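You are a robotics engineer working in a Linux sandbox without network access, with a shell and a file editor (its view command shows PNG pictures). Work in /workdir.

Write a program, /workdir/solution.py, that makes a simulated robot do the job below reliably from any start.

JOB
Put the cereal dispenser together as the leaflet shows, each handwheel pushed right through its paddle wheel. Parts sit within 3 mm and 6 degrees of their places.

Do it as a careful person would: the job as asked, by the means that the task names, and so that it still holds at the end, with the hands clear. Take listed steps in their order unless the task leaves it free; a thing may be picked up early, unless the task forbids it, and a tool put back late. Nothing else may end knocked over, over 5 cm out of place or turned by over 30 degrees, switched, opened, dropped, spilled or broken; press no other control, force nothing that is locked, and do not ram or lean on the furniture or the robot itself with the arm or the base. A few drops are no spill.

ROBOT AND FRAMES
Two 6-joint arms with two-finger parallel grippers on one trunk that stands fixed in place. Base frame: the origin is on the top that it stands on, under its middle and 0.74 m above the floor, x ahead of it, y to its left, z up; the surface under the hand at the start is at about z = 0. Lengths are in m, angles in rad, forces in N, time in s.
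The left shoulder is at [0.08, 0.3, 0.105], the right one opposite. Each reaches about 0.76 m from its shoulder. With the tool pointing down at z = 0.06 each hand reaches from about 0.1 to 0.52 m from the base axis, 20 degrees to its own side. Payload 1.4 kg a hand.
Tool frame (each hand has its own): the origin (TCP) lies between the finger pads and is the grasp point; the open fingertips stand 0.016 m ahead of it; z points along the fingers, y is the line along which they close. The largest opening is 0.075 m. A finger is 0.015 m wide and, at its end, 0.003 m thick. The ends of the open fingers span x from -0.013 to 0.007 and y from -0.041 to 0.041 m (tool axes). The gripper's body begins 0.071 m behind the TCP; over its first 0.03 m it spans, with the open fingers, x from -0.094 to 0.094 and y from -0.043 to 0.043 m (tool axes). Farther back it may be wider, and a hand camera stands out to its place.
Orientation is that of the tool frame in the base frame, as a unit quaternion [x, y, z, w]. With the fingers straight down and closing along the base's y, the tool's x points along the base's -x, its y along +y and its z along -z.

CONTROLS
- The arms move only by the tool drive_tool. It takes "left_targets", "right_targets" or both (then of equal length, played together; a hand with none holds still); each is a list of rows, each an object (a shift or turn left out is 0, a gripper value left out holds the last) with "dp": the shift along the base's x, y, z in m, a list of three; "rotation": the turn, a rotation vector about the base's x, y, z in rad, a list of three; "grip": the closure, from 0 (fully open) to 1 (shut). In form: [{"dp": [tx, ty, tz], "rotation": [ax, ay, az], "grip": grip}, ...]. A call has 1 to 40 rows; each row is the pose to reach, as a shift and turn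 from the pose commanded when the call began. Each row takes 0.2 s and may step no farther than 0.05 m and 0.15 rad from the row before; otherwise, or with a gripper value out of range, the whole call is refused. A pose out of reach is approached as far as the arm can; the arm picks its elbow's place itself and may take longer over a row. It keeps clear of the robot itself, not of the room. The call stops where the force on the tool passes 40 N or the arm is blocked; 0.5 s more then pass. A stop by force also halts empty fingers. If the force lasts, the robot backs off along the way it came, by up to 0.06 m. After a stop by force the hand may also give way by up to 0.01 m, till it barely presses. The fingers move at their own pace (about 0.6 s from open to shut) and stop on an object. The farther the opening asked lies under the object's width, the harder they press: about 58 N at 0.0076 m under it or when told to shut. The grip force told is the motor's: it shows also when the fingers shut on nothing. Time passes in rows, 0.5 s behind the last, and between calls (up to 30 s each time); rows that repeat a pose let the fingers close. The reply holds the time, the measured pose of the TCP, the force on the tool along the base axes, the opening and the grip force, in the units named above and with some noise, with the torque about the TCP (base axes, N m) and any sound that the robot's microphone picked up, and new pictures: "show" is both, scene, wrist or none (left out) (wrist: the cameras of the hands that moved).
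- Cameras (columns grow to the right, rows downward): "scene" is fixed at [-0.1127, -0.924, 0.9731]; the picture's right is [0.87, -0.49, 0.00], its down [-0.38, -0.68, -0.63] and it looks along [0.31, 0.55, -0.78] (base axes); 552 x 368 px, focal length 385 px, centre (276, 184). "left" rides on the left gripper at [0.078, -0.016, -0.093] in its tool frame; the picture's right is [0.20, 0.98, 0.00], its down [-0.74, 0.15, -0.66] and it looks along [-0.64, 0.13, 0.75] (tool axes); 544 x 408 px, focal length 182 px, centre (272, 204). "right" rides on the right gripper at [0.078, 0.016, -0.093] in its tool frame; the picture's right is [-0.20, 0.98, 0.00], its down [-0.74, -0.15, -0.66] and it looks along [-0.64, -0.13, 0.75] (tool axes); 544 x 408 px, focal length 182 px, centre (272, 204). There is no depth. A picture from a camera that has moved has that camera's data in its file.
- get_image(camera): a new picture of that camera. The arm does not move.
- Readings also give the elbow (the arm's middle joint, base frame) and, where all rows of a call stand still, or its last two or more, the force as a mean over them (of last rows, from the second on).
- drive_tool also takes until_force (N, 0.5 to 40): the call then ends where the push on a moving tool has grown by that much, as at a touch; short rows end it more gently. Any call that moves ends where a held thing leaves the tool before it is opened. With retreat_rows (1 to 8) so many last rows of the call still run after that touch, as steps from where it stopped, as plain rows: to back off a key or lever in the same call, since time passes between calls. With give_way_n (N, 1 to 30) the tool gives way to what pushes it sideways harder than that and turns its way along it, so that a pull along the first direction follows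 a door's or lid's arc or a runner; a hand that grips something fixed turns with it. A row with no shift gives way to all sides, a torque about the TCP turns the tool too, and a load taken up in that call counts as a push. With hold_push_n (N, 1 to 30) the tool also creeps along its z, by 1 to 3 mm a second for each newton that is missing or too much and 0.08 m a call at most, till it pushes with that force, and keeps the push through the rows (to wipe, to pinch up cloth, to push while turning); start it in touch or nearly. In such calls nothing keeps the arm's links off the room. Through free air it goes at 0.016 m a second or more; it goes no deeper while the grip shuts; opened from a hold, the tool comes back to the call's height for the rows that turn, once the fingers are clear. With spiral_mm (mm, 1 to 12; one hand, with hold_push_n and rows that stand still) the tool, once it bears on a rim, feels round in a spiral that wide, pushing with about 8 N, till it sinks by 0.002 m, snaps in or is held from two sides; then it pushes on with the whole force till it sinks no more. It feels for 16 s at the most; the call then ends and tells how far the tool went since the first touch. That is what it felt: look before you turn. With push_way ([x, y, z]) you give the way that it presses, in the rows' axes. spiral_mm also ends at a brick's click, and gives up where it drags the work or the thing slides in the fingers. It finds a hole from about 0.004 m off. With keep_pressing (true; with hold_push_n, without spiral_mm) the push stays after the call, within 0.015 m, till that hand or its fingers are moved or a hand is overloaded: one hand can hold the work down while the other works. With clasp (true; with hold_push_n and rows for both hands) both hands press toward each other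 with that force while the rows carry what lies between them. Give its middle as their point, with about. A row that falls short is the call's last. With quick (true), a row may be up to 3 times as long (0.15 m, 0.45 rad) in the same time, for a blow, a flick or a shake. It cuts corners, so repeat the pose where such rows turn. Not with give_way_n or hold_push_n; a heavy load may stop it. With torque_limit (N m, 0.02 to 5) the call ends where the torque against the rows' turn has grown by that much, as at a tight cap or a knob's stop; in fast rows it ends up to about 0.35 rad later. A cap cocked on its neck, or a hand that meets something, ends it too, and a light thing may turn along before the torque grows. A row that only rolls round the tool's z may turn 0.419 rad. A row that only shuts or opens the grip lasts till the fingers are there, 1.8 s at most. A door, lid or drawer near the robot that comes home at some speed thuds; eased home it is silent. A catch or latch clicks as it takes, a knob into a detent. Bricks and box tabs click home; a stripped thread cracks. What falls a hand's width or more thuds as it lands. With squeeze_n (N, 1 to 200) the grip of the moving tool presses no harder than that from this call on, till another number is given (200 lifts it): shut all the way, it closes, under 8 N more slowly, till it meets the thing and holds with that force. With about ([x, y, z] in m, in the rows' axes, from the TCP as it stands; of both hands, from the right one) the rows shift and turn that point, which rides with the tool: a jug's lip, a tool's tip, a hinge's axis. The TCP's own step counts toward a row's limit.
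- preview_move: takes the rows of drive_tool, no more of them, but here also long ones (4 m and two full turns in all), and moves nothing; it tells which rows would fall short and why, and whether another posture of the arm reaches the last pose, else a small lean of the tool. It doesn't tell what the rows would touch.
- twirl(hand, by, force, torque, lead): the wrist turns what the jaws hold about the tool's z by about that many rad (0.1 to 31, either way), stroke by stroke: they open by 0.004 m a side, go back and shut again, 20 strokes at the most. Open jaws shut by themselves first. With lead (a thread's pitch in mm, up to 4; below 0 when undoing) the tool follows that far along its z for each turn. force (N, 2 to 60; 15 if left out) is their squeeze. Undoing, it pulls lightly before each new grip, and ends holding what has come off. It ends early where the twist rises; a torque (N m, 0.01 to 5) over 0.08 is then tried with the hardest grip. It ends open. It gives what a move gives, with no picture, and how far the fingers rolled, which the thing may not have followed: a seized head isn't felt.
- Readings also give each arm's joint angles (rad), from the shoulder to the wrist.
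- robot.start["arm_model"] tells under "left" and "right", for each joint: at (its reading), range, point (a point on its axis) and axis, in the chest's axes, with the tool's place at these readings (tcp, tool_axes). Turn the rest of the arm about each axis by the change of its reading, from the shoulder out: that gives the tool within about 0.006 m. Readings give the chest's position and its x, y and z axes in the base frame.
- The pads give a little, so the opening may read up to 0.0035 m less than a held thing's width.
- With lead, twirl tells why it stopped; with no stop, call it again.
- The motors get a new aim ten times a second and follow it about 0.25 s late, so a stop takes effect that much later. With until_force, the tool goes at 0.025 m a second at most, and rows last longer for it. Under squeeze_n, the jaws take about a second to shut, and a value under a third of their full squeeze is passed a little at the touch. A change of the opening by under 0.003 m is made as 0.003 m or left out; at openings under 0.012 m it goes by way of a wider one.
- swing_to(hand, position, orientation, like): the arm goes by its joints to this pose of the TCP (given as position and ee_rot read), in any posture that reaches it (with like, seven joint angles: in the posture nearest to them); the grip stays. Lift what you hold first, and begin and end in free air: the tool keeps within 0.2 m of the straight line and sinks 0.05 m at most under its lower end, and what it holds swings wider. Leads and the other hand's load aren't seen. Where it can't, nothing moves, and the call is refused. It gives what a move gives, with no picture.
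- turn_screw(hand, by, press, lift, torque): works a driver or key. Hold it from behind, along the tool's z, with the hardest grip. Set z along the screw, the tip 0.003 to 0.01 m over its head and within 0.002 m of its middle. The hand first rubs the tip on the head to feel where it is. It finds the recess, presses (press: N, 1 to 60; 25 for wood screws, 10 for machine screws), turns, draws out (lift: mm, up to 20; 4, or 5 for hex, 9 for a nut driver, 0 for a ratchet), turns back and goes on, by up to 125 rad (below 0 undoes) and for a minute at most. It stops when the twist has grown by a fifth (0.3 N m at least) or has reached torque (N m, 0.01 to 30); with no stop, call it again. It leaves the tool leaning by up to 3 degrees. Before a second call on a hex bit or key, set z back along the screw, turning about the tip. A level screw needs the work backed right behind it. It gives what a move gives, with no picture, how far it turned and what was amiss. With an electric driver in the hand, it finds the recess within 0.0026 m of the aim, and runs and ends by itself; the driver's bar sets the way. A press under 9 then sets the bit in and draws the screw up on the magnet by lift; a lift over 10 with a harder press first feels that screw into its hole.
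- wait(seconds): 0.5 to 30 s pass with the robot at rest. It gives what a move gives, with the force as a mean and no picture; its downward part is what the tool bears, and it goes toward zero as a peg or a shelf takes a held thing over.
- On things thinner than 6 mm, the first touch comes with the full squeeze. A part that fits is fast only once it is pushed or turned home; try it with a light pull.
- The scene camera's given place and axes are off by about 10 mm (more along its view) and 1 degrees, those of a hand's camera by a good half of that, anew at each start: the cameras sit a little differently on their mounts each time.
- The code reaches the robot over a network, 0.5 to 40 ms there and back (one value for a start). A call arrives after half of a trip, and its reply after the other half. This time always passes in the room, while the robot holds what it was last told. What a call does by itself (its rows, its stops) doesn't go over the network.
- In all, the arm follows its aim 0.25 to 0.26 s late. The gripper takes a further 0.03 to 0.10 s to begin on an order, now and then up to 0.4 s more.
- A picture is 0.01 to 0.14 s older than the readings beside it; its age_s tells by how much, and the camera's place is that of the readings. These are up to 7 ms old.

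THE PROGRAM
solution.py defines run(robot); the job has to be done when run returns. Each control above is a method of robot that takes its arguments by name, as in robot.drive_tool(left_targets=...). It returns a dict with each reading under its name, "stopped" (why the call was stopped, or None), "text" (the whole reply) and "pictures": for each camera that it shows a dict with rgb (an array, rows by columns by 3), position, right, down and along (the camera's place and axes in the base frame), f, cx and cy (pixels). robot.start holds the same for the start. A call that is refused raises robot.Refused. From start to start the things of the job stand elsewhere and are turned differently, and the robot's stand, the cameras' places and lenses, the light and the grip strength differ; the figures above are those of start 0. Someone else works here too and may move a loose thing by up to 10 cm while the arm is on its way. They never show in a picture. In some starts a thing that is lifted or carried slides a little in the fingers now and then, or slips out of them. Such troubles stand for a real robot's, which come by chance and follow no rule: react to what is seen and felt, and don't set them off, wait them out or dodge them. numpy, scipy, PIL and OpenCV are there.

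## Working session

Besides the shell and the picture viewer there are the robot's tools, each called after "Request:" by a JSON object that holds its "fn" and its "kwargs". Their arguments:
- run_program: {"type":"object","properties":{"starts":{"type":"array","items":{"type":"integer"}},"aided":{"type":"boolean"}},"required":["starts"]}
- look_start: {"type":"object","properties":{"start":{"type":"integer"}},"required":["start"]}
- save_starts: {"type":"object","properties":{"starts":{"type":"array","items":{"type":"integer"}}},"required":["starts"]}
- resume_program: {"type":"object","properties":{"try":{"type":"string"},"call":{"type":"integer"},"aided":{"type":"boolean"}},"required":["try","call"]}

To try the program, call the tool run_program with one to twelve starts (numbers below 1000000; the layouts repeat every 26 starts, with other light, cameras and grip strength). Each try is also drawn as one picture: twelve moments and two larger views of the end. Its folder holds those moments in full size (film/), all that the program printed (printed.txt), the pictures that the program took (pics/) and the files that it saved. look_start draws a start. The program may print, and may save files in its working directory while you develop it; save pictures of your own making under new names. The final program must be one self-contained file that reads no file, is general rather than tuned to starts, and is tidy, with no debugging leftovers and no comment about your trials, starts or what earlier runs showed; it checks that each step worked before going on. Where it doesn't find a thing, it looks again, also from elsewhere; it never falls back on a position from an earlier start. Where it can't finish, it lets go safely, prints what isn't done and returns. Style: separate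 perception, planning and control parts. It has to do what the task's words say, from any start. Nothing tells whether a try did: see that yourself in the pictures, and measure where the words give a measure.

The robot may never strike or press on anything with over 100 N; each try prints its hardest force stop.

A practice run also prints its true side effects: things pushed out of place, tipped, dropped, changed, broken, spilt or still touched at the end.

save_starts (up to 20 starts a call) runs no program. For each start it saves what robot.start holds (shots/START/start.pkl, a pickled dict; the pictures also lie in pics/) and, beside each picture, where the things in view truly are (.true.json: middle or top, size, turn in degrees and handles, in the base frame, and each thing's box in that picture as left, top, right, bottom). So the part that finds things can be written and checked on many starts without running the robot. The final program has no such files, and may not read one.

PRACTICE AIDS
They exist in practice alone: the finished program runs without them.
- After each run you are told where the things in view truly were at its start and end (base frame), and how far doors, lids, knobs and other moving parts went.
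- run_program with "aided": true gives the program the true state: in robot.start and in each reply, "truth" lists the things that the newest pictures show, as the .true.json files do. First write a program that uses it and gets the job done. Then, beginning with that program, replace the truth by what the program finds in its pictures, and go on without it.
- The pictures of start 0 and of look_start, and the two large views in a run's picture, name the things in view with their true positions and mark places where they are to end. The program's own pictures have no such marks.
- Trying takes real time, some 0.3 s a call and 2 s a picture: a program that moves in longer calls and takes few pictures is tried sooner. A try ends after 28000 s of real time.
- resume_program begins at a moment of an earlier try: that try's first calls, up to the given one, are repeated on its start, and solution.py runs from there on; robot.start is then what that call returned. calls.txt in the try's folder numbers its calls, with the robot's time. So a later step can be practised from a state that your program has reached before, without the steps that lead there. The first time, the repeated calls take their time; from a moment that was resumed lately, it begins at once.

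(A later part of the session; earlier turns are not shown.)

```bash
cd /workdir; cat src/p_job.py src/m_control.py
```

```text
# ======================================================================================
# The job: looking round, moving one part after the other, and coping with troubles
# ======================================================================================

SURVEY = {"left": (-55, -10), "right": (65, 25, -25, -70)}
WHOLE_TABLE = np.mgrid[0.08:0.5:0.05, -0.85:0.36:0.05, 0.02:1].reshape(3, -1).T
MOST_STEPS, MOST_IMPASSES, DOUBTFUL = 70, 3, 0.95


def overview(hand, azimuth):
    """A tool pose near the shoulder from which the camera sees much of the table."""
    return tool_pose(hand, posture(hand, azimuth * DEG, np.array(0.17), np.array(0.205), 20 * DEG))


class Job:
    def __init__(self, robot):
        self.world = World(robot.start)
        self.eyes = Eyes(robot, self.world)
        self.hands = {name: Hand(robot, self.world, self.eyes, name) for name in SIDES}
        self.planner, self.shaken, self.impasses = None, [], 0
        for camera in ("scene", "left", "right"):
            self.eyes.study(camera, robot.start["pictures"][camera])

    def survey(self):
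        for hand in self.hands.values():
            hand.rise()
        for name, azimuths in SURVEY.items():
            for k, azimuth in enumerate(azimuths):
                self.hands[name].go(overview(name, azimuth), WIDEST * (1 - k % 2 * 0.6))
                self.hands[name].look()
            self.hands[name].park()
        self.eyes.look("scene")
        self.search()
        self.world.drop_spares()
        self.world.rests = [(part.pose() @ at(0, 28, -7), (16, 7, 10)) for part in self.world.known() if "handwheel" in part.name]
        self.planner = Planner(self.world)

    def look_from(self, candidates, visited, watched=()):
        """Looks from the first of the lookouts that a hand gets to."""
        for _, name, pose in candidates[:3]:
            visited.append((name, pose))
            with suppress(Trouble):
                self.hands[other(name)].park()
                self.hands[name].go(pose, WIDEST)
                return self.hands[name].look(watched).fits
        return {}

    def search(self):
        """Looks from one place after another for the parts whose places are not known."""
        visited = []
        for count in range(1, 15):
            if not self.world.missing():
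                break
            nearness = [np.exp(-(norm((WHOLE_TABLE - part.middle())[:, :2]) / (0.06 if part.known else 0.12)) ** 2)
                        for part in self.world.missing() if part.pose()[:2, 3].any()]
            odds = sum(near / (near.sum() + 0.1) for near in nearness) + np.full(len(WHOLE_TABLE), 0.25 / len(WHOLE_TABLE))
            self.look_from(lookouts(self.world, WHOLE_TABLE, odds, visited), visited)
            if count % 4 == 0:
                self.eyes.look("scene")

    def inspect(self, seats, visited):
        """Looks at seated parts from where they show best. Tells which of them showed."""
        parts = [seat.part for seat in seats]
        near = lookouts(self.world, np.array([part.middle() for part in parts]), np.ones(len(parts)), visited)[:40]
        shown = lambda entry: entry[0] * np.minimum(self.eyes.would_show(*entry[1:], parts), 120).sum()
        return set(self.look_from(sorted(near, key=shown, reverse=True), visited, parts))

    def verify(self, seat, shown):
        """Looks again at a part that did not show in its seat, or seemed to be off it, and reopens the seat if it is."""
        part, visited, seat.suspect = seat.part, [], False
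        for _ in range(3):
            if shown and len(visited) >= (2 if seat.fault() > DOUBTFUL else seat.shallow):
                break
            shown = part in self.inspect([seat], visited)
        if not shown and part.misses > 2:
            part.lose()
            raise Change(f"the {part.name} is not in its place")
        seat.sound = seat.fault() < DOUBTFUL
        if not seat.sound and part.times_moved < MOST_MOVES:
            part.unseat()
            raise Change(f"the {part.name} does not sit right")

    def carry_out(self, move):
        hand, part, hold = self.hands[move.put.hand], move.part, move.take
        self.hands[other(hand.name)].park()
        try:
            if not part.held():
                hand.take(part, move.take)
            hold = move.put
            put = move.put if part is self.planner.stand else self.planner.as_held(move)
            if put is None:
                raise Trouble(f"the {part.name} cannot be put there as it is held")
            part.relabel(put.tool @ part.local, put.place.pose)
            shown = hand.put(part, put, move.seat)
        except Trouble as trouble:
            self.world.setbacks.append((hold, trouble.gravity))
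            raise
        part.times_moved += 1
        if move.seat:
            if move.seat.shallow:
                self.shaken = [seat for seat in self.planner.seats if "handwheel" in seat.part.name and seat.taken()]
            self.verify(move.seat, shown)

    def recover(self):
        """After a trouble, finds out whether the hands still have what they held."""
        for part in self.world.held():
            hand = self.hands[part.parent.hand]
            hand.look([part])
            hand.look([part])
            if hand.has_lost(part):
                part.lose()
            elif part is self.planner.stand:
                with suppress(Trouble):
                    hand.let_go(part, None)
        self.eyes.look("scene")

    def push_handwheels(self):
        """Gives the handwheels a last push, as the work above them shakes them outward."""
        while self.shaken:
            seat = self.shaken.pop()
            for name, touch in islice(self.planner.pushes(seat), 1):
                self.hands[other(name)].park()
                self.hands[name].push_again(seat, touch)

    def last_check(self):
        """Looks over the whole dispenser, and again at each part on its outside that seems to have shifted."""
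        seats, visited, shown = self.planner.seats, [], set()
        for _ in range(3):
            shown |= self.inspect([seat for seat in seats if seat.part not in shown and seat.part.name != "paddle wheel"] or seats, visited)
        for seat in seats:
            if "lid" in seat.part.name or "handwheel" in seat.part.name:
                self.verify(seat, seat.part in shown)

    def look_afresh(self, seats):
        """With no move in sight, distrusts what is believed of the loose parts, and most that of the next one."""
        self.impasses += 1
        if self.impasses > MOST_IMPASSES or self.world.held():
            raise DeadEnd(f"the hands find no way to put the {seats[0].part.name} in")
        for seat in seats:
            seat.part.sightings = 0
        self.world.forget(seats[0].part)
        self.eyes.look("scene")

    def step(self):
        """Does the next thing that is to be done. Tells whether there was one."""
        if not self.world.held():
            self.search()
            for seat in self.planner.seats:
                if seat.suspect and seat.taken() and not self.world.bears(seat.part):
                    self.verify(seat, False)
        if not self.planner.open_seats():
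            self.push_handwheels()
            self.last_check()
            return False
        move = self.planner.next_move()
        if move is None:
            self.look_afresh(self.planner.open_seats())
        else:
            self.carry_out(move)
        return True

    def assemble(self):
        self.survey()
        for _ in range(MOST_STEPS):
            try:
                if not self.step():
                    return
            except Trouble as trouble:
                print(f"Trying again, as {trouble}.")
                self.recover()
        raise DeadEnd("too many attempts have failed")

    def finish(self):
        """Lays down what is still held, takes the hands away, has a last look and tells what is not done."""
        for _ in range(3):
            for part in self.world.held():
                move = next(filter(self.planner.has_routes, self.planner.lay_down(part)), None)
                if move:
                    with suppress(Trouble):
                        self.carry_out(move)
        for hand in self.hands.values():
            with suppress(Trouble):
                hand.park()
        if self.planner is None:
            print("Not done: nothing has been put together.")
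            return
        with suppress(Trouble):
            self.hands["left"].go(overview("left", -70), WIDEST)
            self.hands["left"].look()
        undone = [seat.part.name for seat in self.planner.seats if not (seat.taken() and seat.sound)]
        print(f"Not done, or not in its place: {', '.join(undone)}." if undone else "The dispenser is put together.")


def run(robot):
    job = Job(robot)
    try:
        job.assemble()
    except (DeadEnd, Trouble) as reason:
        print(f"Stopping, as {reason}.")
    finally:
        job.finish()


# ======================================================================================
# Control: moving an arm and its fingers
# ======================================================================================

TREMOR = np.array([1.3, 1.0, -1.0, 1.0, 1.0, 1.0])
ROW_SHIFT, ROW_TURN, MOST_ROWS, STOP_GAP = 0.048, 0.145, 40, 1.2 * DEG


class Trouble(Exception):
    """Something did not work as planned; the gravity tells how much that speaks against trying it the same way again."""

    gravity = 1.8


class Change(Trouble):
    """A thing has moved or slipped, so the plan no longer holds."""

    gravity = 0.6


class Cramped(Trouble):
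    """A row came too near the robot itself, or a joint's stop."""


class DeadEnd(Exception):
    """The job cannot be finished."""


def dead_bands(q):
    """How far each joint's aim has to lead before it moves; shoulder and elbow stick more as they bear more."""
    upper = UPPER_ARM * np.sin(q[..., 1])
    fore = (rot_y(q[..., 1] + q[..., 2] - np.pi / 2) @ FOREARM)[..., 0]
    bands = np.zeros(q.shape) + [0.4, 0.45, 0.75, 1.42, 1.0, 0.78]
    bands[..., 1] += np.abs(4.5 * upper + 3.0 * fore + 0.1)
    bands[..., 2] += np.abs(2.1 * fore)
    return bands * DEG


def paced(q, durations):
    """Resamples postures so that each step lasts one row; the durations of the given steps are in rows."""
    clock = np.r_[0, np.cumsum(durations + 1e-9)]
    ticks = np.linspace(0, clock[-1], int(np.ceil(clock[-1])) + 1)[1:]
    return np.stack([np.interp(ticks, clock, joint) for joint in q.T], 1)


class Arm:
    """Drives one arm to true poses. Its aim is the posture last commanded, as the motors read it."""

    def __init__(self, robot, world, hand):
        self.robot, self.world, self.hand, self.tool = robot, world, hand, world.tools[hand]
        self.aim, self.reply, self.vigour = self.tool.q.copy(), robot.start, np.ones(6)

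    def send(self, rows, grip=None):
        base, poses = tool_pose(self.hand, self.aim), tool_pose(self.hand, rows)
        targets = [{"dp": (pose[:3, 3] - base[:3, 3]).tolist(), "rotation": rot_log(pose[:3, :3] @ base[:3, :3].T).tolist()}
                   for pose in poses]
        if grip is not None:
            targets[0]["grip"] = float(np.clip(1 - grip / WIDEST, 0, 1))
        try:
            self.reply = self.robot.drive_tool(**{self.hand + "_targets": targets})
        except self.robot.Refused as refusal:
            raise Trouble(f"a move was refused: {refusal}") from refusal
        self.world.note(self.reply)
        self.aim = self.tool.q.copy()
        if self.reply["stopped"]:
            raise Trouble(f"the {self.hand} arm {self.reply['stopped']}")
        if "short by" in self.reply["text"]:
            raise Cramped(f"the {self.hand} arm does not reach there")
        self.aim = rows[-1].copy()

    def readings_for(self, pose):
        """The joints' readings for a true pose. Where a joint is at its stop, the tool leans rather than leave its place."""
        q, error = joints_for(self.hand, pose) - self.tool.misreading(), self.tool.misreading()
        free = (q > LOWER + STOP_GAP) & (q < UPPER - STOP_GAP)
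        q = np.clip(q, LOWER + STOP_GAP, UPPER - STOP_GAP)
        for _ in range(0 if free.all() else 4):
            reached, weights = tool_pose(self.hand, q + error), 1 / spread(1, 3)
            slopes = jacobian(self.hand, q + error, reached)[:, free] * weights[:, None]
            q[free] += np.linalg.lstsq(slopes, offset(reached, pose) * weights, rcond=1e-3)[0]
        return q

    def drive(self, rows, grip=None):
        """Runs through postures, as the motors read them, with more rows where a step is too long."""
        steps, rows = [], np.clip(rows, LOWER + STOP_GAP, UPPER - STOP_GAP)
        for a, b in zip([self.aim, *rows], rows):
            poses = tool_pose(self.hand, np.array([a, b]))
            count = int(max(apart(*poses) / ROW_SHIFT, angle_between(*poses) / ROW_TURN)) + 1
            steps += list(np.linspace(a, b, count + 1)[1:])
        for chunk in np.array_split(np.array(steps), (len(steps) - 1) // MOST_ROWS + 1):
            self.send(chunk, grip)

    def trembling(self, rows, tail, strength=1.0):
        """Adds the small to and fro that frees the joints from their friction, dying away over the tail."""
        sizes = strength * np.r_[np.full(len(rows), 1.65), np.linspace(1.95, 1.05, tail), 0]
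        rows = np.concatenate([rows, np.repeat(rows[-1:], tail + 1, 0)])
        return rows + (sizes * (-1) ** np.arange(len(rows)))[:, None] * TREMOR * self.vigour * dead_bands(rows)

    def learn_from_rest(self):
        """In free air and after a tremor the arm should rest where it is aimed; a joint that stuck needs more vigour."""
        errors = self.tool.q - self.aim
        self.vigour = np.clip(self.vigour + 0.15 * ramp(np.abs(errors), 0.25 * DEG, 0.5 * DEG) - 0.03, 0.95, 1.35)
        self.aim += errors * (0.6 + 0.35 * ramp(np.abs(errors), 1 * DEG, 2.5 * DEG))

    def travel(self, path, body, grip=None, settle=False):
        """Follows true postures, slower where little room is left and toward the ends."""
        q = dense(path, 0.006)
        poses = tool_pose(self.hand, q)
        turns_by = angle_between(poses[1:], poses[:-1])
        strides = np.maximum(apart(poses[1:], poses[:-1]), 0.2 * turns_by)
        gone = np.cumsum(strides)
        speeds = np.minimum(np.clip(0.8 * body.clearance(q[1:]), 0.011, 0.04), 0.01 + 0.6 * np.minimum(gone, gone[-1] - gone))
        rows = paced(q, np.maximum(strides / speeds, np.maximum(turns_by, np.abs(np.diff(q, axis=0)).max(1)) / 0.125))
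        lead = 0.8 * dead_bands(rows) * np.tanh(np.diff(rows, axis=0, prepend=q[:1]) / 0.006)
        rows = rows - self.tool.misreading()
        self.drive(np.concatenate([rows + lead, self.trembling(rows[-1:], 7) if settle else rows[-1:] + lead[-1:]]), grip)
        self.aim = np.clip(self.aim, self.tool.q - 3 * DEG, self.tool.q + 3 * DEG)
        if settle:
            self.learn_from_rest()

    def glide(self, targets, step=4 * MM, tail=8, free=True):
        """Moves the tool straight through true poses, freed from friction."""
        poses = [self.tool.pose()]
        for target in targets:
            start = poses[-1]
            count = int(max(apart(start, target), 0.12 * angle_between(start, target)) / step) + 1
            poses += [blend(start, target, share) for share in np.linspace(0, 1, count + 1)[1:]]
        rows = np.array([self.readings_for(pose) for pose in poses[1:]])
        lead = 0.2 * dead_bands(rows) * np.tanh(np.diff(rows, axis=0, prepend=self.tool.q[None]) / 0.006)
        lead[-1] = 0
        try:
            self.drive(self.trembling(rows + lead, tail))
        except Cramped:
            self.drive(self.trembling(rows[np.argmin(norm(rows - self.aim)):], tail, 0.45))
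        if free:
            if apart(self.tool.pose(), poses[-1]) > 6 * MM and norm(self.reply[self.hand + "_contact_force"]) > 12:
                raise Trouble(f"the {self.hand} hand has met something")
            self.learn_from_rest()

    def sweep(self, poses):
        """Leads the tool through true poses that lie close together, one for each row."""
        self.drive(self.trembling(joints_for(self.hand, poses) - self.tool.misreading(), 2))

    def haul(self, path):
        """Moves the tool along true poses against a drag, aiming ahead by as much as the soft joints give."""
        lead, k = np.zeros(6), 0
        for _ in range(len(path) + 14):
            wanted = self.readings_for(path[k])
            self.drive(np.linspace(self.aim, wanted + lead, 4)[1:])
            lead = np.clip(lead + 0.8 * (wanted - self.tool.q), -30 * DEG, 30 * DEG)
            behind = apart(self.tool.pose(), path[k])
            if (k == len(path) - 1 and behind < 5 * MM) or norm(self.reply[self.hand + "_contact_force"]) > 30:
                break
            k = min(k + (behind < 0.012), len(path) - 1)

    def relax(self):
        count = int(np.abs(self.aim - self.tool.q).max() / (3 * DEG)) + 1
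        self.drive(np.linspace(self.aim, self.tool.q, count + 1)[1:])

    def grip(self, opening):
        self.send(self.aim[None], opening)
```

```bash
cd /workdir; cat src/k_plan.py
```

```text
# ======================================================================================
# Planning: how to hold a part
# ======================================================================================

LEAST_GAP, LEAST_ROOM, LIFT = 5 * MM, 0.06, 0.025 * UP


class Place:
    """A pose for a part, with the way along which it comes out and the parts that it sits on or in."""

    def __init__(self, pose, way=LIFT, supports=()):
        self.pose, self.way, self.supports = pose, way, tuple(supports)


class Hold:
    """A way for a hand to hold a part at a place. The empty hand comes and goes by the shift back."""

    def __init__(self, hand, grasp, place, tool, back, cost):
        self.hand, self.grasp, self.place, self.tool, self.back, self.cost = hand, grasp, place, tool, back, cost


def reaches(world, hand, kind, place, grasps, taking):
    """The tool poses of each grasp's variants at a place (or a stack of them), and how awkward each is."""
    slants = kind.slants if taking and not place.supports else np.zeros(1)
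    tips = at(z=14) @ turned(rot_x(slants)) @ at(z=-14)
    variants = kind.symmetries[:, None] @ np.array([g.pose for g in grasps])[:, None, None] @ tips
    tools = place.pose[..., None, None, None, :, :] @ variants
    q, lifted = (joints_for(hand, pose) for pose in (tools, shifted(tools, place.way)))
    spare = np.minimum(world.tools[hand].spare(q), world.tools[hand].spare(lifted))
    costs = (np.array([g.cost for g in grasps])[:, None, None] + np.abs(slants) / (8 * DEG)
             + 2 * ramp(spare, 0.25, LEAST_ROOM) ** 2 + 0.6 * (q[..., 4] - np.pi / 2) ** 2 + 0.05 * q[..., 5] ** 2)
    for failed, gravity in world.setbacks:
        unlike = (apart(tools, failed.tool) / 0.03) ** 2 + (angle_between(tools, failed.tool) / (20 * DEG)) ** 2
        costs += (failed.hand == hand) * gravity * np.exp(-unlike)
    costs[(spare < LEAST_ROOM * min(grasps[0].margins, world.caution)) | (tools[..., 2, 2] > -0.2)] = np.inf
    return tools.reshape(tools.shape[:-4] + (-1, 4, 4)), costs.reshape(costs.shape[:-2] + (-1,))


def holds(world, hand, part, place, room, grasps, taking):
    """The best hold for each of the grasps that the hand can use at a place. The room has the part there."""
    found = {}
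    if not grasps:
        return found
    tools, costs = reaches(world, hand, part.kind, place, grasps, taking)
    openings = np.array([g.opening if taking else g.release() for g in grasps])
    top = carry(place.pose, part.kind.skin)[:, 2].max()
    for opening in set(openings):
        which, variant = np.nonzero(np.isfinite(costs) & (openings == opening)[:, None])
        if not len(which):
            continue
        tool, body = tools[which, variant], Body(world.tools[hand], room, opening)
        rise = np.maximum(top - carry(tool, [[0, 0, 0.016]])[:, :, 2], 0) + 0.012
        backs = [rise * UP, rise * tool[:, :3, 2] / np.minimum(tool[:, 2:3, 2], -0.5)]
        if part.kind.tipped(place.pose):
            backs.append(0 * rise + 0.04 * place.pose[:3, 2] + 0.015 * UP)
        for back in backs:
            q = joints_for(hand, np.stack([shifted(tool, shift) for shift in (0, back / 2, back, place.way / 2, place.way)]))
            gap = body.clearance(q.reshape(-1, 6), (part,) + place.supports).reshape(5, -1).min(0)
            spare = body.spare(q[2])
            total = costs[which, variant] + 3 * ramp(gap, 0.012, LEAST_GAP) ** 2 + ramp(spare, 0.15, 0.03)
            for k in np.flatnonzero((gap > LEAST_GAP * min(grasps[0].margins, world.caution)) & (spare > 0.03)):
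                grasp = grasps[which[k]]
                if grasp not in found or total[k] < found[grasp].cost:
                    found[grasp] = Hold(hand, grasp, place, tool[k], back[k], total[k])
    return found


# ======================================================================================
# Planning: the leaflet's steps, and what to move next
# ======================================================================================

GENTLY, FIRMLY = ((2.2, 2.5), (3.4, 2.5), (4.6, 2.5)), ((2, 5), (3.5, 8), (5, 11))
PUSH_OPENING, STAND_OFF = 9 * MM, 36 * MM


class Seat:
    """Where a part belongs on its support. It comes in against the way, engaging over the last depth of it.

    Till it is snug, the hand feels round in spirals, each with a radius and an aim beyond the seat; a part that has
    none is set between rails. The hand lets go if no more than the slack is left. A leaning tool aims ahead by the
    lead, as it sags under a load and gives way when it presses. All is in millimetres.
    """

    def __init__(self, part, support, local, way, depth, feels=GENTLY, snug=3.0, slack=4.0, lead=0.0):
        self.part, self.support, self.local = part, support, local
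        self.way, self.depth, self.feels = (np.array(size) * MM for size in (way, depth, feels))
        self.snug, self.slack, self.lead = snug * MM, slack * MM, lead * MM
        self.shallow, self.attempts, self.suspect, self.sound = depth < 10, 0, False, False
        self.play = spread((1, 1, 0.4), (0.4, 15 if "wheel" in part.name else 0.4, 0.07 / part.kind.radius))

    def taken(self):
        return self.support is None or self.part.parent is self.support.part

    def pose(self, site=None):
        """The pose as the parts under it stand now, or with the stand at another site."""
        if self.support is None:
            return self.part.pose() if site is None else site
        real = site is None and self.support.taken()
        return (self.support.part.pose() if real else self.support.pose(site)) @ self.local

    def direction(self):
        return self.pose()[:3, :3] @ unit(self.way)

    def pose_at(self, gap):
        return shifted(self.pose(), gap * self.direction())

    def stages(self):
        """Gaps to reach in turn, past the rim and home, each with the shortfalls that count as snug and as enough."""
        past_rim = (self.depth - 4 * MM, 1.2 * MM, 3 * MM) if self.shallow else (self.depth - 7 * MM, 2.8 * MM, 3.5 * MM)
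        return past_rim, (0.0, self.snug, self.slack)

    def across(self, radii, angles):
        """Shifts across the way."""
        return np.stack([radii * np.cos(angles), radii * np.sin(angles)], -1) @ np.linalg.svd(self.direction()[None])[2][1:]

    def next_aim(self):
        """Where to try next: in the middle at first and now and then, else to one side after another."""
        self.attempts += 1
        return self.across((self.attempts % 4 != 1) * 2.4 * MM, 2.3 * self.attempts)

    def spiral(self, middle, inner, outer):
        """Poses that go once round a pose, ever wider and back to it; on a shallow seat they turn to and fro as well."""
        count = int(3.5 * (inner + outer) / (1.5 * MM)) + 2
        shifts = self.across(np.r_[np.linspace(inner, outer, count), outer / 2, 0], np.r_[np.linspace(0, 7, count), 7.5, 0])
        wiggles = self.shallow * 3 * DEG * np.r_[np.sin(0.9 * np.arange(count + 1)), 0]
        return shifted(middle @ turned(rot_z(wiggles)), shifts)

    def off_centre(self):
        """How far the play of the parts under it has shifted the seat sideways."""
        return (self.pose() - self.pose(self.place().supports[-1].pose()))[:3, 3] * [1, 1, 0]

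    def misfit(self, gap):
        """How far the part's leading end is off its pose at that gap: across the way at most, and along it."""
        skin, along = self.part.kind.skin, self.direction()
        heights = skin @ unit(self.way)
        leading = skin[heights < heights.min() + 8 * MM]
        errors = carry(self.part.pose(), leading) - carry(self.pose_at(gap), leading)
        return norm(errors - np.outer(errors @ along, along)).max(), (np.mean(errors @ along) + np.max(errors @ along)) / 2

    def fault(self):
        """How far the part sits off its seat, as a share of what can be told from a fit; a wheel may have any spin."""
        error = offset(self.local, self.part.local)
        error[4] *= "wheel" not in self.part.name
        error[:2] *= 0.6 if self.part.kind.shape.clear or self.support.part.kind.shape.clear else 1
        perched = self.misfit(0.0)[1] / (0.5 * self.depth) if self.shallow else 0.0
        on_rail = abs(error[3]) / (1.7 * DEG) if not len(self.feels) else 0.0
        return max(norm(error[:3]) / (3 * MM), norm(error[3:]) / (6 * DEG), perched, on_rail)

    def place(self, site=None):
        pose, supports, seat = self.pose(site), [], self.support
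        while seat:
            supports, seat = supports + [seat.part], seat.support
        return Place(pose, pose[:3, :3] @ self.way, supports)


def touching(hand, seat, tools):
    """Shifts tool poses along a handwheel's axis till the nearly shut fingers just touch its knob."""
    balls, face = gripper_balls(hand, PUSH_OPENING)[:FINGER_COUNT], KNOB_FACE * MM
    x, y, z = np.moveaxis(carry(inverse(seat.pose()) @ tools, balls[:, :3]), -1, 0)
    deepest = np.max(y + balls[:, 3], -1, where=np.hypot(x, z) < KNOB_RADIUS * MM + balls[:, 3] / 2, initial=face)
    return shifted(tools, (deepest - face)[..., None] * seat.direction())


def leaflet_seats(world):
    """The seats in the leaflet's order; the stand's x runs from its orange label to its green one."""
    def twins(name):
        return sorted(world.named(name), key=lambda part: carry(inverse(stand.part.pose()), part.middle())[0])

    def coloured(name):
        return world.named("orange " + name) + world.named("green " + name)

    stand = Seat(world.named("stand")[0], None, at(), (0, 0, 0), 0)
    tray = Seat(world.named("tray")[0], stand, at(z=16), (0, 0, 20), 5, (), 3, 5.5)
    bridge = Seat(world.named("bridge")[0], stand, at(z=116), (0, 0, 29), 20)
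    chutes = [Seat(part, bridge, at(x, 0, -10), (0, 0, 25), 16) for part, x in zip(twins("chute"), (-WINDOW_X, WINDOW_X))]
    paddles = [Seat(part, chute, at(z=51), (0, 0, 42), 22) for part, chute in zip(twins("paddle wheel"), chutes)]
    wheels = [Seat(part, chute, at(0, -10.3, HOLE_Z), (0, -70, 0), 61, FIRMLY, 2.0)
              for part, chute in zip(coloured("handwheel"), chutes)]
    hoppers = [Seat(part, chute, at(z=60), (0, 0, 17), 6, GENTLY, 2.5, 3, 2.5) for part, chute in zip(twins("hopper"), chutes)]
    lids = [Seat(part, hopper, at(z=123), (0, 0, 16), 7, GENTLY, 2.5, 3, -2.5) for part, hopper in zip(coloured("lid"), hoppers)]
    return [tray, bridge] + chutes + paddles + wheels + hoppers + lids


class Move:
    """Taking a part and putting it on its seat or, with none, on the table, where the onward hold takes it again."""

    def __init__(self, part, take, put, seat=None, onward=None):
        self.part, self.take, self.put, self.seat, self.onward = part, take, put, seat, onward
        self.cost = take.cost + put.cost


PARKED = {"left": posture("left", 65 * DEG, np.array(0.25), np.array(0.23), 25 * DEG),
          "right": posture("right", -95 * DEG, np.array(0.3), np.array(0.23), 25 * DEG)}
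SITES = frame(np.mgrid[0.28:0.345:0.015, -0.34:-0.11:0.02, 0:1].reshape(3, -1, 1).transpose(1, 2, 0),
              rot_z(np.array([-98, -90, -82]) * DEG)).reshape(-1, 4, 4)
LOOKOUTS = np.array([  # distance from the shoulder's axis, height, pitch
    (140, 180, 15), (200, 200, 20), (280, 190, 10), (360, 190, 10), (250, 300, 40), (350, 300, 35), (280, 380, 60)]) * [MM, MM, DEG]
TABLE_SPOTS = np.mgrid[0.1:0.45:0.02, -0.8:0.38:0.02, 0:1].reshape(3, -1, 1).transpose(1, 2, 0)
UNREACHABLE, MOST_MOVES, SPACING = 12.0, 4, 0.016


def other(hand):
    return "left" if hand == "right" else "right"


def present_body(world, hand, opening=0.0):
    """An arm, with what it holds, in the room as it is now."""
    tool, idle = world.tools[hand], world.tools[other(hand)]
    room = Room(world.layout(), world.rests + arm_boxes(idle.hand, idle.joints()))
    load = [carry(part.local, part.kind.skin) for part in world.known() if part.parent is tool]
    return Body(tool, room, max(opening, tool.opening), *load)


class Planner:
    def __init__(self, world):
        self.world, self.seats = world, leaflet_seats(world)
        self.stand = self.seats[0].support.part
        self.site = self.reviewed = None

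    def open_seats(self):
        return [seat for seat in self.seats if not seat.taken()]

    def room(self, layout, hand):
        return Room(layout, self.world.rests + arm_boxes(other(hand), PARKED[other(hand)]))

    def holds(self, part, place, layout, taking, grasps=None):
        """For each hand, the best hold for each grasp."""
        return {hand: holds(self.world, hand, part, place, self.room({**layout, part: place.pose}, hand),
                            list(part.kind.grasps if grasps is None else grasps[hand]), taking) for hand in SIDES}

    def source(self, part, layout):
        """Where a part is. One that hangs in its seat has to come out by the seat's way, and the stand is not lifted."""
        if part is self.stand:
            return Place(layout[part], 0 * UP)
        for seat in self.seats:
            place = seat.place()
            if seat.part.kind is part.kind and seat.support.taken() and apart(place.pose, layout[part]) < seat.depth + 0.02:
                return Place(layout[part], place.way, place.supports)
        return Place(layout[part])

    def present_hold(self, part):
        """How a part is held now, in the form in which holds are planned."""
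        grasp = Grasp(inverse(part.local), part.grasp.width, part.grasp.opening, margins=0.4)
        hold = Hold(part.parent.hand, grasp, Place(part.pose()), part.parent.pose(), 0 * UP, 0.0)
        return {hold.hand: {grasp: hold}, other(hold.hand): {}}

    def as_held(self, move):
        """The hold at the end of a move, now that the part is in the fingers, or None if it is not possible."""
        place = move.seat.place() if move.seat else move.put.place
        puts = self.holds(move.part, place, self.world.layout(), False, self.present_hold(move.part))
        return next(iter(puts[move.put.hand].values()), None)

    def pushes(self, seat):
        """The hands and tool poses with which a seated handwheel can be pushed, the best first."""
        layout, outward, ranked = self.world.layout(), seat.direction(), []
        tools = seat.pose() @ at(0, KNOB_FACE + 5) @ turned(Rotation.random(3000, np.random.default_rng(0)).as_matrix()) @ at(z=-10)
        tools = tools[(tools[:, :3, 2] @ outward < 0) & (tools[:, 2, 2] < -0.1)]
        for hand, tool in self.world.tools.items():
            body = Body(tool, self.room({p: pose for p, pose in layout.items() if p is not seat.part}, hand), PUSH_OPENING)
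            touches = touching(hand, seat, tools)
            q = joints_for(hand, np.stack([shifted(touches, gap * outward) for gap in (0, STAND_OFF / 2, STAND_OFF)]))
            spare, gap = body.spare(q).min(0), body.clearance(q.reshape(-1, 6), seat.place().supports).reshape(3, -1).min(0)
            costs = 2 * ramp(spare, 0.25, LEAST_ROOM) ** 2 + 3 * ramp(gap, 0.025, LEAST_GAP) ** 2 + tools[:, :3, 2] @ outward + 0.05 * q[0, :, 5] ** 2
            ranked += [(costs[k], body, q[2, k], touches[k]) for k in np.flatnonzero((spare > LEAST_ROOM) & (gap > LEAST_GAP))]
< truncated lines 267-273 >
...    takes = self.present_hold(part)
            puts = self.holds(part, goal, layout, False, takes)
            return [Move(part, takes[hand][grasp], put, seat) for hand in SIDES for grasp, put in puts[hand].items()]
        puts = self.holds(part, goal, layout, False)
        takes = self.holds(part, self.source(part, layout), layout, True, puts)
        moves = [Move(part, take, puts[hand][grasp], seat) for hand in SIDES for grasp, take in takes[hand].items()]
        return sorted(moves, key=lambda move: move.cost)

    def layout_before(self, seat, layout, site=None):
        """How things will stand when it is this seat's turn."""
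        earlier = self.seats[:self.seats.index(seat)]
        moved = {} if site is None else {self.stand: site}
        return {**layout, **moved, **{s.part: s.pose(site) for s in earlier if site is not None or not s.taken()}}

    def spots(self, part, layout, keep_free):
        """Poses in which the part can lie on the table, and a cost for how near they are to other things.

        Parts that are left out of the layout could be cleared away, at a cost.
        """
        kind = part.kind
        lies = kind.lies[:1] + [kind.nearest_lie(part.pose())] * int(kind.tipped(part.pose()))
        step = (10 if kind.radius > 0.1 else 22.5) * DEG
        poses = np.concatenate([frame(TABLE_SPOTS, rot_z(kind.headings(lie, step))).reshape(-1, 4, 4) @ lie for lie in lies])
        fixed = [box for hand in SIDES for box in arm_boxes(hand, PARKED[hand])]
        room = Room({p: pose for p, pose in layout.items() if p is not part}, self.world.rests + fixed + keep_free)
        gaps = room.floor_gaps(carry(poses, kind.skin)).min(1)
        poses, costs = poses[gaps > SPACING], 2.5 * ramp(gaps[gaps > SPACING], 0.06, SPACING) ** 2
        for p, pose in self.world.layout().items():
            if p not in layout and p is not part:
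                costs += 2 * (Room({p: pose}, []).floor_gaps(carry(poses, kind.skin)).min(1) < SPACING + 0.01)
        return poses, costs

    def keep_free(self, part):
        """The table around the stand, where no part is to be set down; tall ones keep farther off."""
        margin = 45 if part.kind.middle[2] > 0.05 else 5
        here, site = self.stand.pose(), self.seats[0].support.pose(self.site)
        return [(here @ at(z=10), (145, 67, 10)), (site @ at(0, -margin, 10), (140 + margin, 62 + 2 * margin, 10))]

    def rough_costs(self, part, poses, partners, taking):
        """The least cost at each pose, by reach alone, of a hold together with its partner at the other end."""
        best = np.full(len(poses), np.inf)
        for hand, paired in partners.items():
            grasps = sorted(paired, key=lambda grasp: paired[grasp].cost)[:10]
            near = np.flatnonzero(norm((poses[:, :3, 3] - arm_root(hand))[:, :2]) < 0.62)
            for rows in np.array_split(near, len(near) // 200 + 1) if grasps and len(near) else []:
                costs = reaches(self.world, hand, part.kind, Place(poses[rows]), grasps, taking)[1].min(-1)
                best[rows] = np.minimum(best[rows], (costs + [paired[g].cost for g in grasps]).min(-1))
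        return best

    def set_aside(self, seat, layout, keep_free=()):
        """Moves that lay a part on the table where it can be taken to its seat from, the best first."""
        part = seat.part
        if part.times_moved >= MOST_MOVES and not part.held():
            return []
        source = Place(part.pose()) if part.held() else self.source(part, layout)
        takes = self.present_hold(part) if part.held() else self.holds(part, source, layout, True)
        later = self.layout_before(seat, layout, self.site)
        finals = self.holds(part, seat.place(self.site), later, False)
        poses, costs = self.spots(part, layout, self.keep_free(part) + list(keep_free))
        costs += 2 * apart(poses, source.pose) + 2 * apart(poses, seat.pose(self.site))
        costs[(apart(poses, source.pose) < 0.03) & (angle_between(poses, source.pose) < 15 * DEG) & (not part.held())] = np.inf
        totals = costs + self.rough_costs(part, poses, takes, False)
        totals[np.isfinite(totals)] += self.rough_costs(part, poses[np.isfinite(totals)], finals, True)
        moves = []
        for _ in range(120):
            k = np.argmin(totals) if len(totals) else None
            if k is None or totals[k] > min([move.cost + 0.3 for move in moves], default=1e9):
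                break
            totals[(apart(poses, poses[k]) < 0.03) & (angle_between(poses, poses[k]) < 12 * DEG)] += 0.5
            totals[k], spot = np.inf, Place(poses[k])
            again = self.holds(part, spot, later, True, finals)
            onward = min((Move(part, hold, finals[hand][grasp]) for hand in SIDES for grasp, hold in again[hand].items()),
                         key=lambda move: move.cost, default=None)
            for hand, puts in self.holds(part, spot, layout, False, takes).items() if onward else []:
                for grasp, put in puts.items():
                    moves.append(Move(part, takes[hand][grasp], put, onward=onward.take))
                    moves[-1].cost += onward.cost + costs[k]
        return sorted(moves, key=lambda move: move.cost)

    def lay_down(self, part):
        """Moves that only get a held part safely onto the table."""
        layout, takes = self.world.layout(), self.present_hold(part)
        poses, costs = self.spots(part, layout, [])
        costs += 3 * apart(poses, part.pose()) + self.rough_costs(part, poses, takes, False)
        for pose in poses[np.argsort(costs)[:40]]:
            for hand, puts in self.holds(part, Place(pose), layout, False, takes).items():
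                yield from (Move(part, takes[hand][grasp], put) for grasp, put in puts.items())

    def site_cost(self, site, takers, bound=np.inf):
        """How awkward the rest of the job is with the stand at this site; a part may have to change hands first."""
        total = 0.0
        for seat in self.open_seats()[::-1]:
            if total < bound:
                found = self.holds(seat.part, seat.place(site), self.layout_before(seat, {}, site), False)
                total += min([hold.cost + 6 * max(hold.cost - 1.2, 0) + 2.5 * (hand not in takers[seat])
                              for hand in SIDES for hold in found[hand].values()] + [UNREACHABLE])
        return total

    def in_the_way(self, site, layout):
        """The seats whose parts lie where the stand would pass on its way to the site."""
        sweep = Room({}, [(blend(self.stand.pose(), site, share) @ at(z=10), (140, 62, 10)) for share in (0.3, 0.65, 1.0)])
        return [seat for seat in self.open_seats() if seat.part in layout
                and sweep.gaps(carry(layout[seat.part], seat.part.kind.skin) * [1, 1, 0]).min() < 0.012]

    def choose_site(self, layout):
        """Where the stand should be for the hands to work on it with ease, or None if it may as well stay."""
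        here = self.stand.pose()
        takers = {seat: [hand for hand, found in self.holds(seat.part, Place(seat.part.pose()), {}, True).items() if found]
                  for seat in self.open_seats()}
        least, best = self.site_cost(here, takers) - 2.5, None
        sites = SITES[Room({}, self.world.rests).floor_gaps(carry(SITES, self.stand.kind.skin)).min(1) > 0.012]
        efforts = [20 * apart(site, here) + 6 * angle_between(site, here) + 2 * len(self.in_the_way(site, layout)) for site in sites]
        for k in np.argsort(efforts)[:60]:
            cost = efforts[k] + self.site_cost(sites[k], takers, least - efforts[k] - 1)
            if cost < least - 1:
                least, best = cost + 0.7, sites[k]
        return best

    def shift_stand(self, layout):
        """Moves that bring the stand to a handy site, or clear its way there."""
        here = self.stand.pose()
        if self.stand.times_moved >= MOST_MOVES:
            self.site = None
        elif self.reviewed is None or apart(here, self.reviewed) > 0.015 or angle_between(here, self.reviewed) > 5 * DEG:
            self.reviewed, self.site = here, self.choose_site(layout)
        if self.site is not None:
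            blockers, slide = self.in_the_way(self.site, layout), Place(self.site, 0 * UP)
            for seat in blockers:
                yield from self.set_aside(seat, layout)[:3]
            if blockers:
                yield from self.make_way(self.set_aside(blockers[0], self.bare(blockers[0].part)))
            else:
                yield from self.direct(self.stand, slide, layout)[:4]
                yield from self.make_way(self.direct(self.stand, slide, self.bare(self.stand)))
        self.site = None

    def bare(self, part):
        """The layout without the loose parts but this one."""
        loose = [seat.part for seat in self.open_seats() if seat.part is not part]
        return {p: pose for p, pose in self.world.layout().items() if p not in loose}

    def hinders(self, other, move):
        """Whether a loose part keeps a move from being made."""
        layout = {**self.bare(move.part), other: other.pose()}
        gap = Room({other: other.pose()}, []).floor_gaps(carry(move.put.place.pose, move.part.kind.skin)).min()
        return (move.onward and gap < SPACING + 0.002) or not all(
            holds(self.world, hold.hand, move.part, hold.place, self.room({**layout, move.part: hold.place.pose}, hold.hand),
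                  [hold.grasp], hold is not move.put) for hold in (move.take, move.put, move.onward) if hold)

    def make_way(self, wanted):
        """Moves that clear away what hinders one of the wanted moves, the one that is least hindered first."""
        layout = self.world.layout()
        hindered = [([seat for seat in self.open_seats() if seat.part in layout and seat.part is not move.part
                      and self.hinders(seat.part, move)], move) for move in wanted[:10]]
        for seats, move in sorted(hindered, key=lambda entry: len(entry[0]) + 9 * (not entry[0]))[:3]:
            half = np.abs(move.part.kind.skin).max(0) / MM + 60
            for seat in seats:
                yield from self.set_aside(seat, layout, [(hold.place.pose, half) for hold in (move.take, move.put)])[:2]

    def will_be_blocked(self, seat, layout):
        """Whether the growing dispenser would keep the hands from a part that is needed later."""
        later = self.layout_before(seat, layout)
        if self.direct(seat.part, seat.place(), later):
            return False
        takes = self.holds(seat.part, self.source(seat.part, layout), later, True)
        return min([hold.cost for hand in SIDES for hold in takes[hand].values()], default=UNREACHABLE) > 3.5

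    def moves(self):
        """What could be moved next, the best first."""
        layout, seats = self.world.layout(), self.open_seats()
        first = seats[0]
        for seat in seats:
            if seat.part.held():
                if seat is first and self.stand.known:
                    yield from (move for move in self.direct(seat.part, seat.place(), layout, seat) if move.put.cost < 5)
                yield from self.set_aside(seat, layout)[:8]
                yield from self.lay_down(seat.part)
                return
        if not (first.part.known and self.stand.known):
            return
        yield from self.shift_stand(layout)
        for seat in seats[1:]:
            if seat.part.known and self.will_be_blocked(seat, layout):
                yield from self.set_aside(seat, layout)[:3]
        direct = self.direct(first.part, first.place(), layout, first)
        yield from (move for move in direct if move.cost < 6)
        yield from sorted(self.set_aside(first, layout) + direct, key=lambda move: move.cost + 2 * (move.seat is None))[:8]
        bare = self.bare(first.part)
        yield from self.make_way(self.direct(first.part, first.place(), bare, first))
        yield from self.make_way(self.set_aside(first, bare))

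    def has_routes(self, move):
        part, tool, layout = move.part, self.world.tools[move.put.hand], self.world.layout()
        joints = lambda hold, shift: joints_for(tool.hand, shifted(hold.tool, shift))
        goal = joints(move.put, move.put.place.way)
        if part.held():
            return Route(present_body(self.world, tool.hand), tool.joints(), goal).find() is not None
        empty = Body(tool, self.room(layout, tool.hand), move.take.grasp.opening)
        laden = Body(tool, self.room({p: pose for p, pose in layout.items() if p is not part}, tool.hand), move.take.grasp.width,
                     carry(inverse(move.take.tool) @ move.take.place.pose, part.kind.skin))
        return ((part is self.stand or Route(laden, joints(move.take, move.take.place.way), goal).find(rounds=1) is not None)
                and Route(empty, PARKED[tool.hand], joints(move.take, move.take.back)).find(rounds=1) is not None)

    def next_move(self):
        """The best move that the arms find their way for; with none at the usual margins, narrower ones are tried."""
        for self.world.caution in (1.0, 0.45):
            for move in filter(self.has_routes, islice(self.moves(), 40)):
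                return move
        return None


def showing(world, hand, poses, points):
    """How well, from 0 to 1, each of some points shows to a hand's camera past the open fingers, from each tool pose."""
    mount, balls = world.cameras[hand].local, gripper_balls(hand, WIDEST)[:FINGER_COUNT + 11]
    seen, centres = carry(inverse(poses @ mount), points), carry(inverse(mount), balls[:, :3])
    hidden = np.any(unit(seen) @ unit(centres).T > np.cos((balls[:, 3] + 6 * MM) / norm(centres)), -1)
    return ramp(unit(seen)[..., 2], 0.6, 0.85) * np.minimum(0.25 / norm(seen), 1) * ~hidden


def lookouts(world, points, weights, visited):
    """Hands and tool poses from which to look at weighted points, the best first; what has been looked at counts less."""
    ranked = []
    for hand, pose in visited:
        weights = weights * (1 - 0.8 * showing(world, hand, pose, points))
    for hand, tool in world.tools.items():
        body = Body(tool, Room(world.layout(), arm_boxes(other(hand), PARKED[other(hand)])), WIDEST)
        q = np.concatenate([posture(hand, azimuth * DEG, *LOOKOUTS.T) for azimuth in range(-110, 111, 15)])
        q = np.concatenate([q + [0, 0, 0, 0, lean, roll] for lean, roll in ((0, 0), (0, -1.2), (0, 1.2), (-0.5, 0), (0.5, 0))])
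        poses = tool_pose(hand, q[(tool.spare(q) > 0.1) & (body.clearance(q) > 0.03)])
        merits = showing(world, hand, poses, points) ** 2 @ weights
        for earlier_hand, earlier in visited:
            merits *= ramp(apart(poses @ world.cameras[hand].local, earlier @ world.cameras[earlier_hand].local), -0.02, 0.2)
        ranked += [(merit, hand, pose) for merit, pose in zip(merits, poses)]
    return sorted(ranked, key=lambda entry: -entry[0])
```

```bash
cd /workdir; ls runs | tail -15; tools/lg 057_start303 285 350 | cut -c1-220
```

```text
054_start286
055_start286
056_start286
057_start271
057_start289
057_start291
057_start292
057_start293
057_start294
057_start298
057_start299
057_start300
057_start301
057_start302
057_start303
/workdir/runs/057_start303
285 558 look left orha 0.64/139
288 566 grip 0 -> 33.3
290 568 look left orha 0.63/142
292 571 look scene 
293 571 look left st 0.47/238 orha 0.64/141 !ch 0.16/93
295 574 look left st 0.48/232 orha 0.61/142 !ch 0.31/74
297 581 misfit@64 3.6 -0.7 [-0.2 0.7 -3.4 -0.3 0.1 0.2]
298 585 misfit@64 0.9 -0.3 [ 0.6 0.3 0.7 -0.1 -0.1 -0. ]
299 585 look left orha 0.49/142 !ch 0.26/31
299 585 misfit@64 2.6 -0.8 [ 2. 0.8 -1.2 0.1 0.1 -0.4]
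300 589 misfit@64 3.4 -0.9 [ 1. 0.9 -3.1 -0.2 0.4 -0.1]
301 593 misfit@65 2.4 -1.2 [-1.1 1.2 2.1 -0. -0. 0.1]
302 596 misfit@65 0.8 -0.3 [ 0.1 0.3 -0.8 0.1 -0. 0.1]
303 596 look left orha 0.50/142 !ch 0.32/31
303 596 misfit@65 3.0 0.3 [ 2. -0.3 -2.1 0. 0.1 -0.2]
304 600 misfit@65 1.9 -0.6 [-1.8 0.6 0.3 -0. 0. 0.1]
305 604 misfit@65 2.0 0.8 [ 1.9 -0.8 -0.1 0.1 -0.1 -0.2]
306 608 misfit@66 0.5 1.2 [-0. -1.2 -0.4 -0.1 -0. 0.1]
307 608 look left orha 0.51/142 !ch 0.32/32
307 608 misfit@66 1.8 0.6 [ 1.2 -0.6 -1.3 -0. 0.1 -0. ]
308 613 misfit@54 4.6 2.3 [ 1.4 -2.3 4.2 0.1 -0.5 -0.5]
309 613 look left orha 0.54/130 !ch 0.20/59
309 613 misfit@54 5.0 3.8 [ 2.4 -3.9 4. 0.1 -0.6 -0.8]
309 613 misfit@0 5.0 57.8 [ 2.4 -57.9 4. 0.1 -0.6 -0.8]
311 620 misfit@64 2.4 -0.8 [ 0.2 0.8 2.4 0. -0.2 -0. ]
312 623 misfit@64 0.4 1.7 [-0.2 -1.7 -0.3 -0.2 0.1 0. ]
313 623 look left orha 0.50/141
313 623 misfit@64 1.4 1.1 [ 0. -1.1 -1.4 -0. 0.3 0.2]
314 627 misfit@64 0.8 -0.1 [-0.6 0.1 -0.6 -0. 0.2 0. ]
315 627 look left orha 0.52/141
315 627 misfit@64 0.7 -0.5 [-0.1 0.5 -0.7 0. 0.1 0. ]
316 632 misfit@54 2.5 2.1 [ 1.8 -2.2 -0.9 -0.1 -0.4 -0.6]
317 632 look left orha 0.53/132
317 632 misfit@54 4.1 4.1 [ 2.9 -4.2 -1.6 -0.2 -0.5 -1.1]
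317 632 misfit@0 4.1 58.1 [ 2.9 -58.2 -1.6 -0.2 -0.5 -1.1]
319 638 misfit@64 0.5 -1.5 [ 0.6 1.5 0. -0. -0.1 0.2]
320 638 look left orha 0.50/141
320 638 misfit@64 0.6 -2.1 [ 0.4 2.1 -0.7 0.1 -0. 0.3]
321 642 misfit@54 4.4 3.0 [-0.1 -3.1 4.3 0.2 -0.5 -0.6]
322 648 circle 11 F [-0.6, 1.0, -0.8]
322 648 misfit@54 5.7 3.7 [ 0.8 -3.8 5.4 0.2 -0.6 -0.8]
323 655 circle 16 F [-0.3, -0.2, -0.2]
323 655 misfit@54 2.0 -1.9 [-1.5 1.9 1. 0.1 0. 0.1]
324 655 look left orha 0.50/122
324 655 misfit@54 1.7 -2.3 [-1.1 2.3 1. 0.2 0.1 0.1]
326 670 misfit@0 6.5 -1.4 [ 0.9 1.3 6.2 0.3 -0.9 -0.3]
327 670 look left !ch 0.27/174 orha 0.34/40
327 670 misfit@0 11.3 -1.5 [ 1.7 1.4 10.8 0.6 -1.4 -0.3]
327 670 misfit@0 11.3 -1.5 [ 1.7 1.4 10.8 0.6 -1.4 -0.3]
329 672 grip 47 -> 47.3
329 672 misfit@0 0.0 0.0 [0. 0. 0. 0. 0. 0.]
331 678 grip 9 -> 33.0
334 688 grip 47 -> 47.6
336 694 look left orha 0.51/78 !ch 0.10/68
336 694 verify orha True 6.36
340 711 look right orha 0.65/69 !ch 0.29/163
342 716 look right !pawh 0.27/90 orha 0.61/121 !ch 0.32/161 !pawh 0.18/172
342 716 TROUBLE the orange handwheel does not sit right T [-58. -30.4 156. ] yaw -4 tilt 98 z [0.126, 0.187] bel [-7. 1. 1.] st [0.329, -0.301]
343 716 look scene !pawh 0.29/33 !pawh 0.00/0
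345 722 look right !pawh 0.17/38 orha 0.75/70 !pawh 0.13/40
348 731 grip 0 -> 32.5
350 735 look right !pawh 0.17/11 orha 0.46/51 !pawh 0.03/12
```

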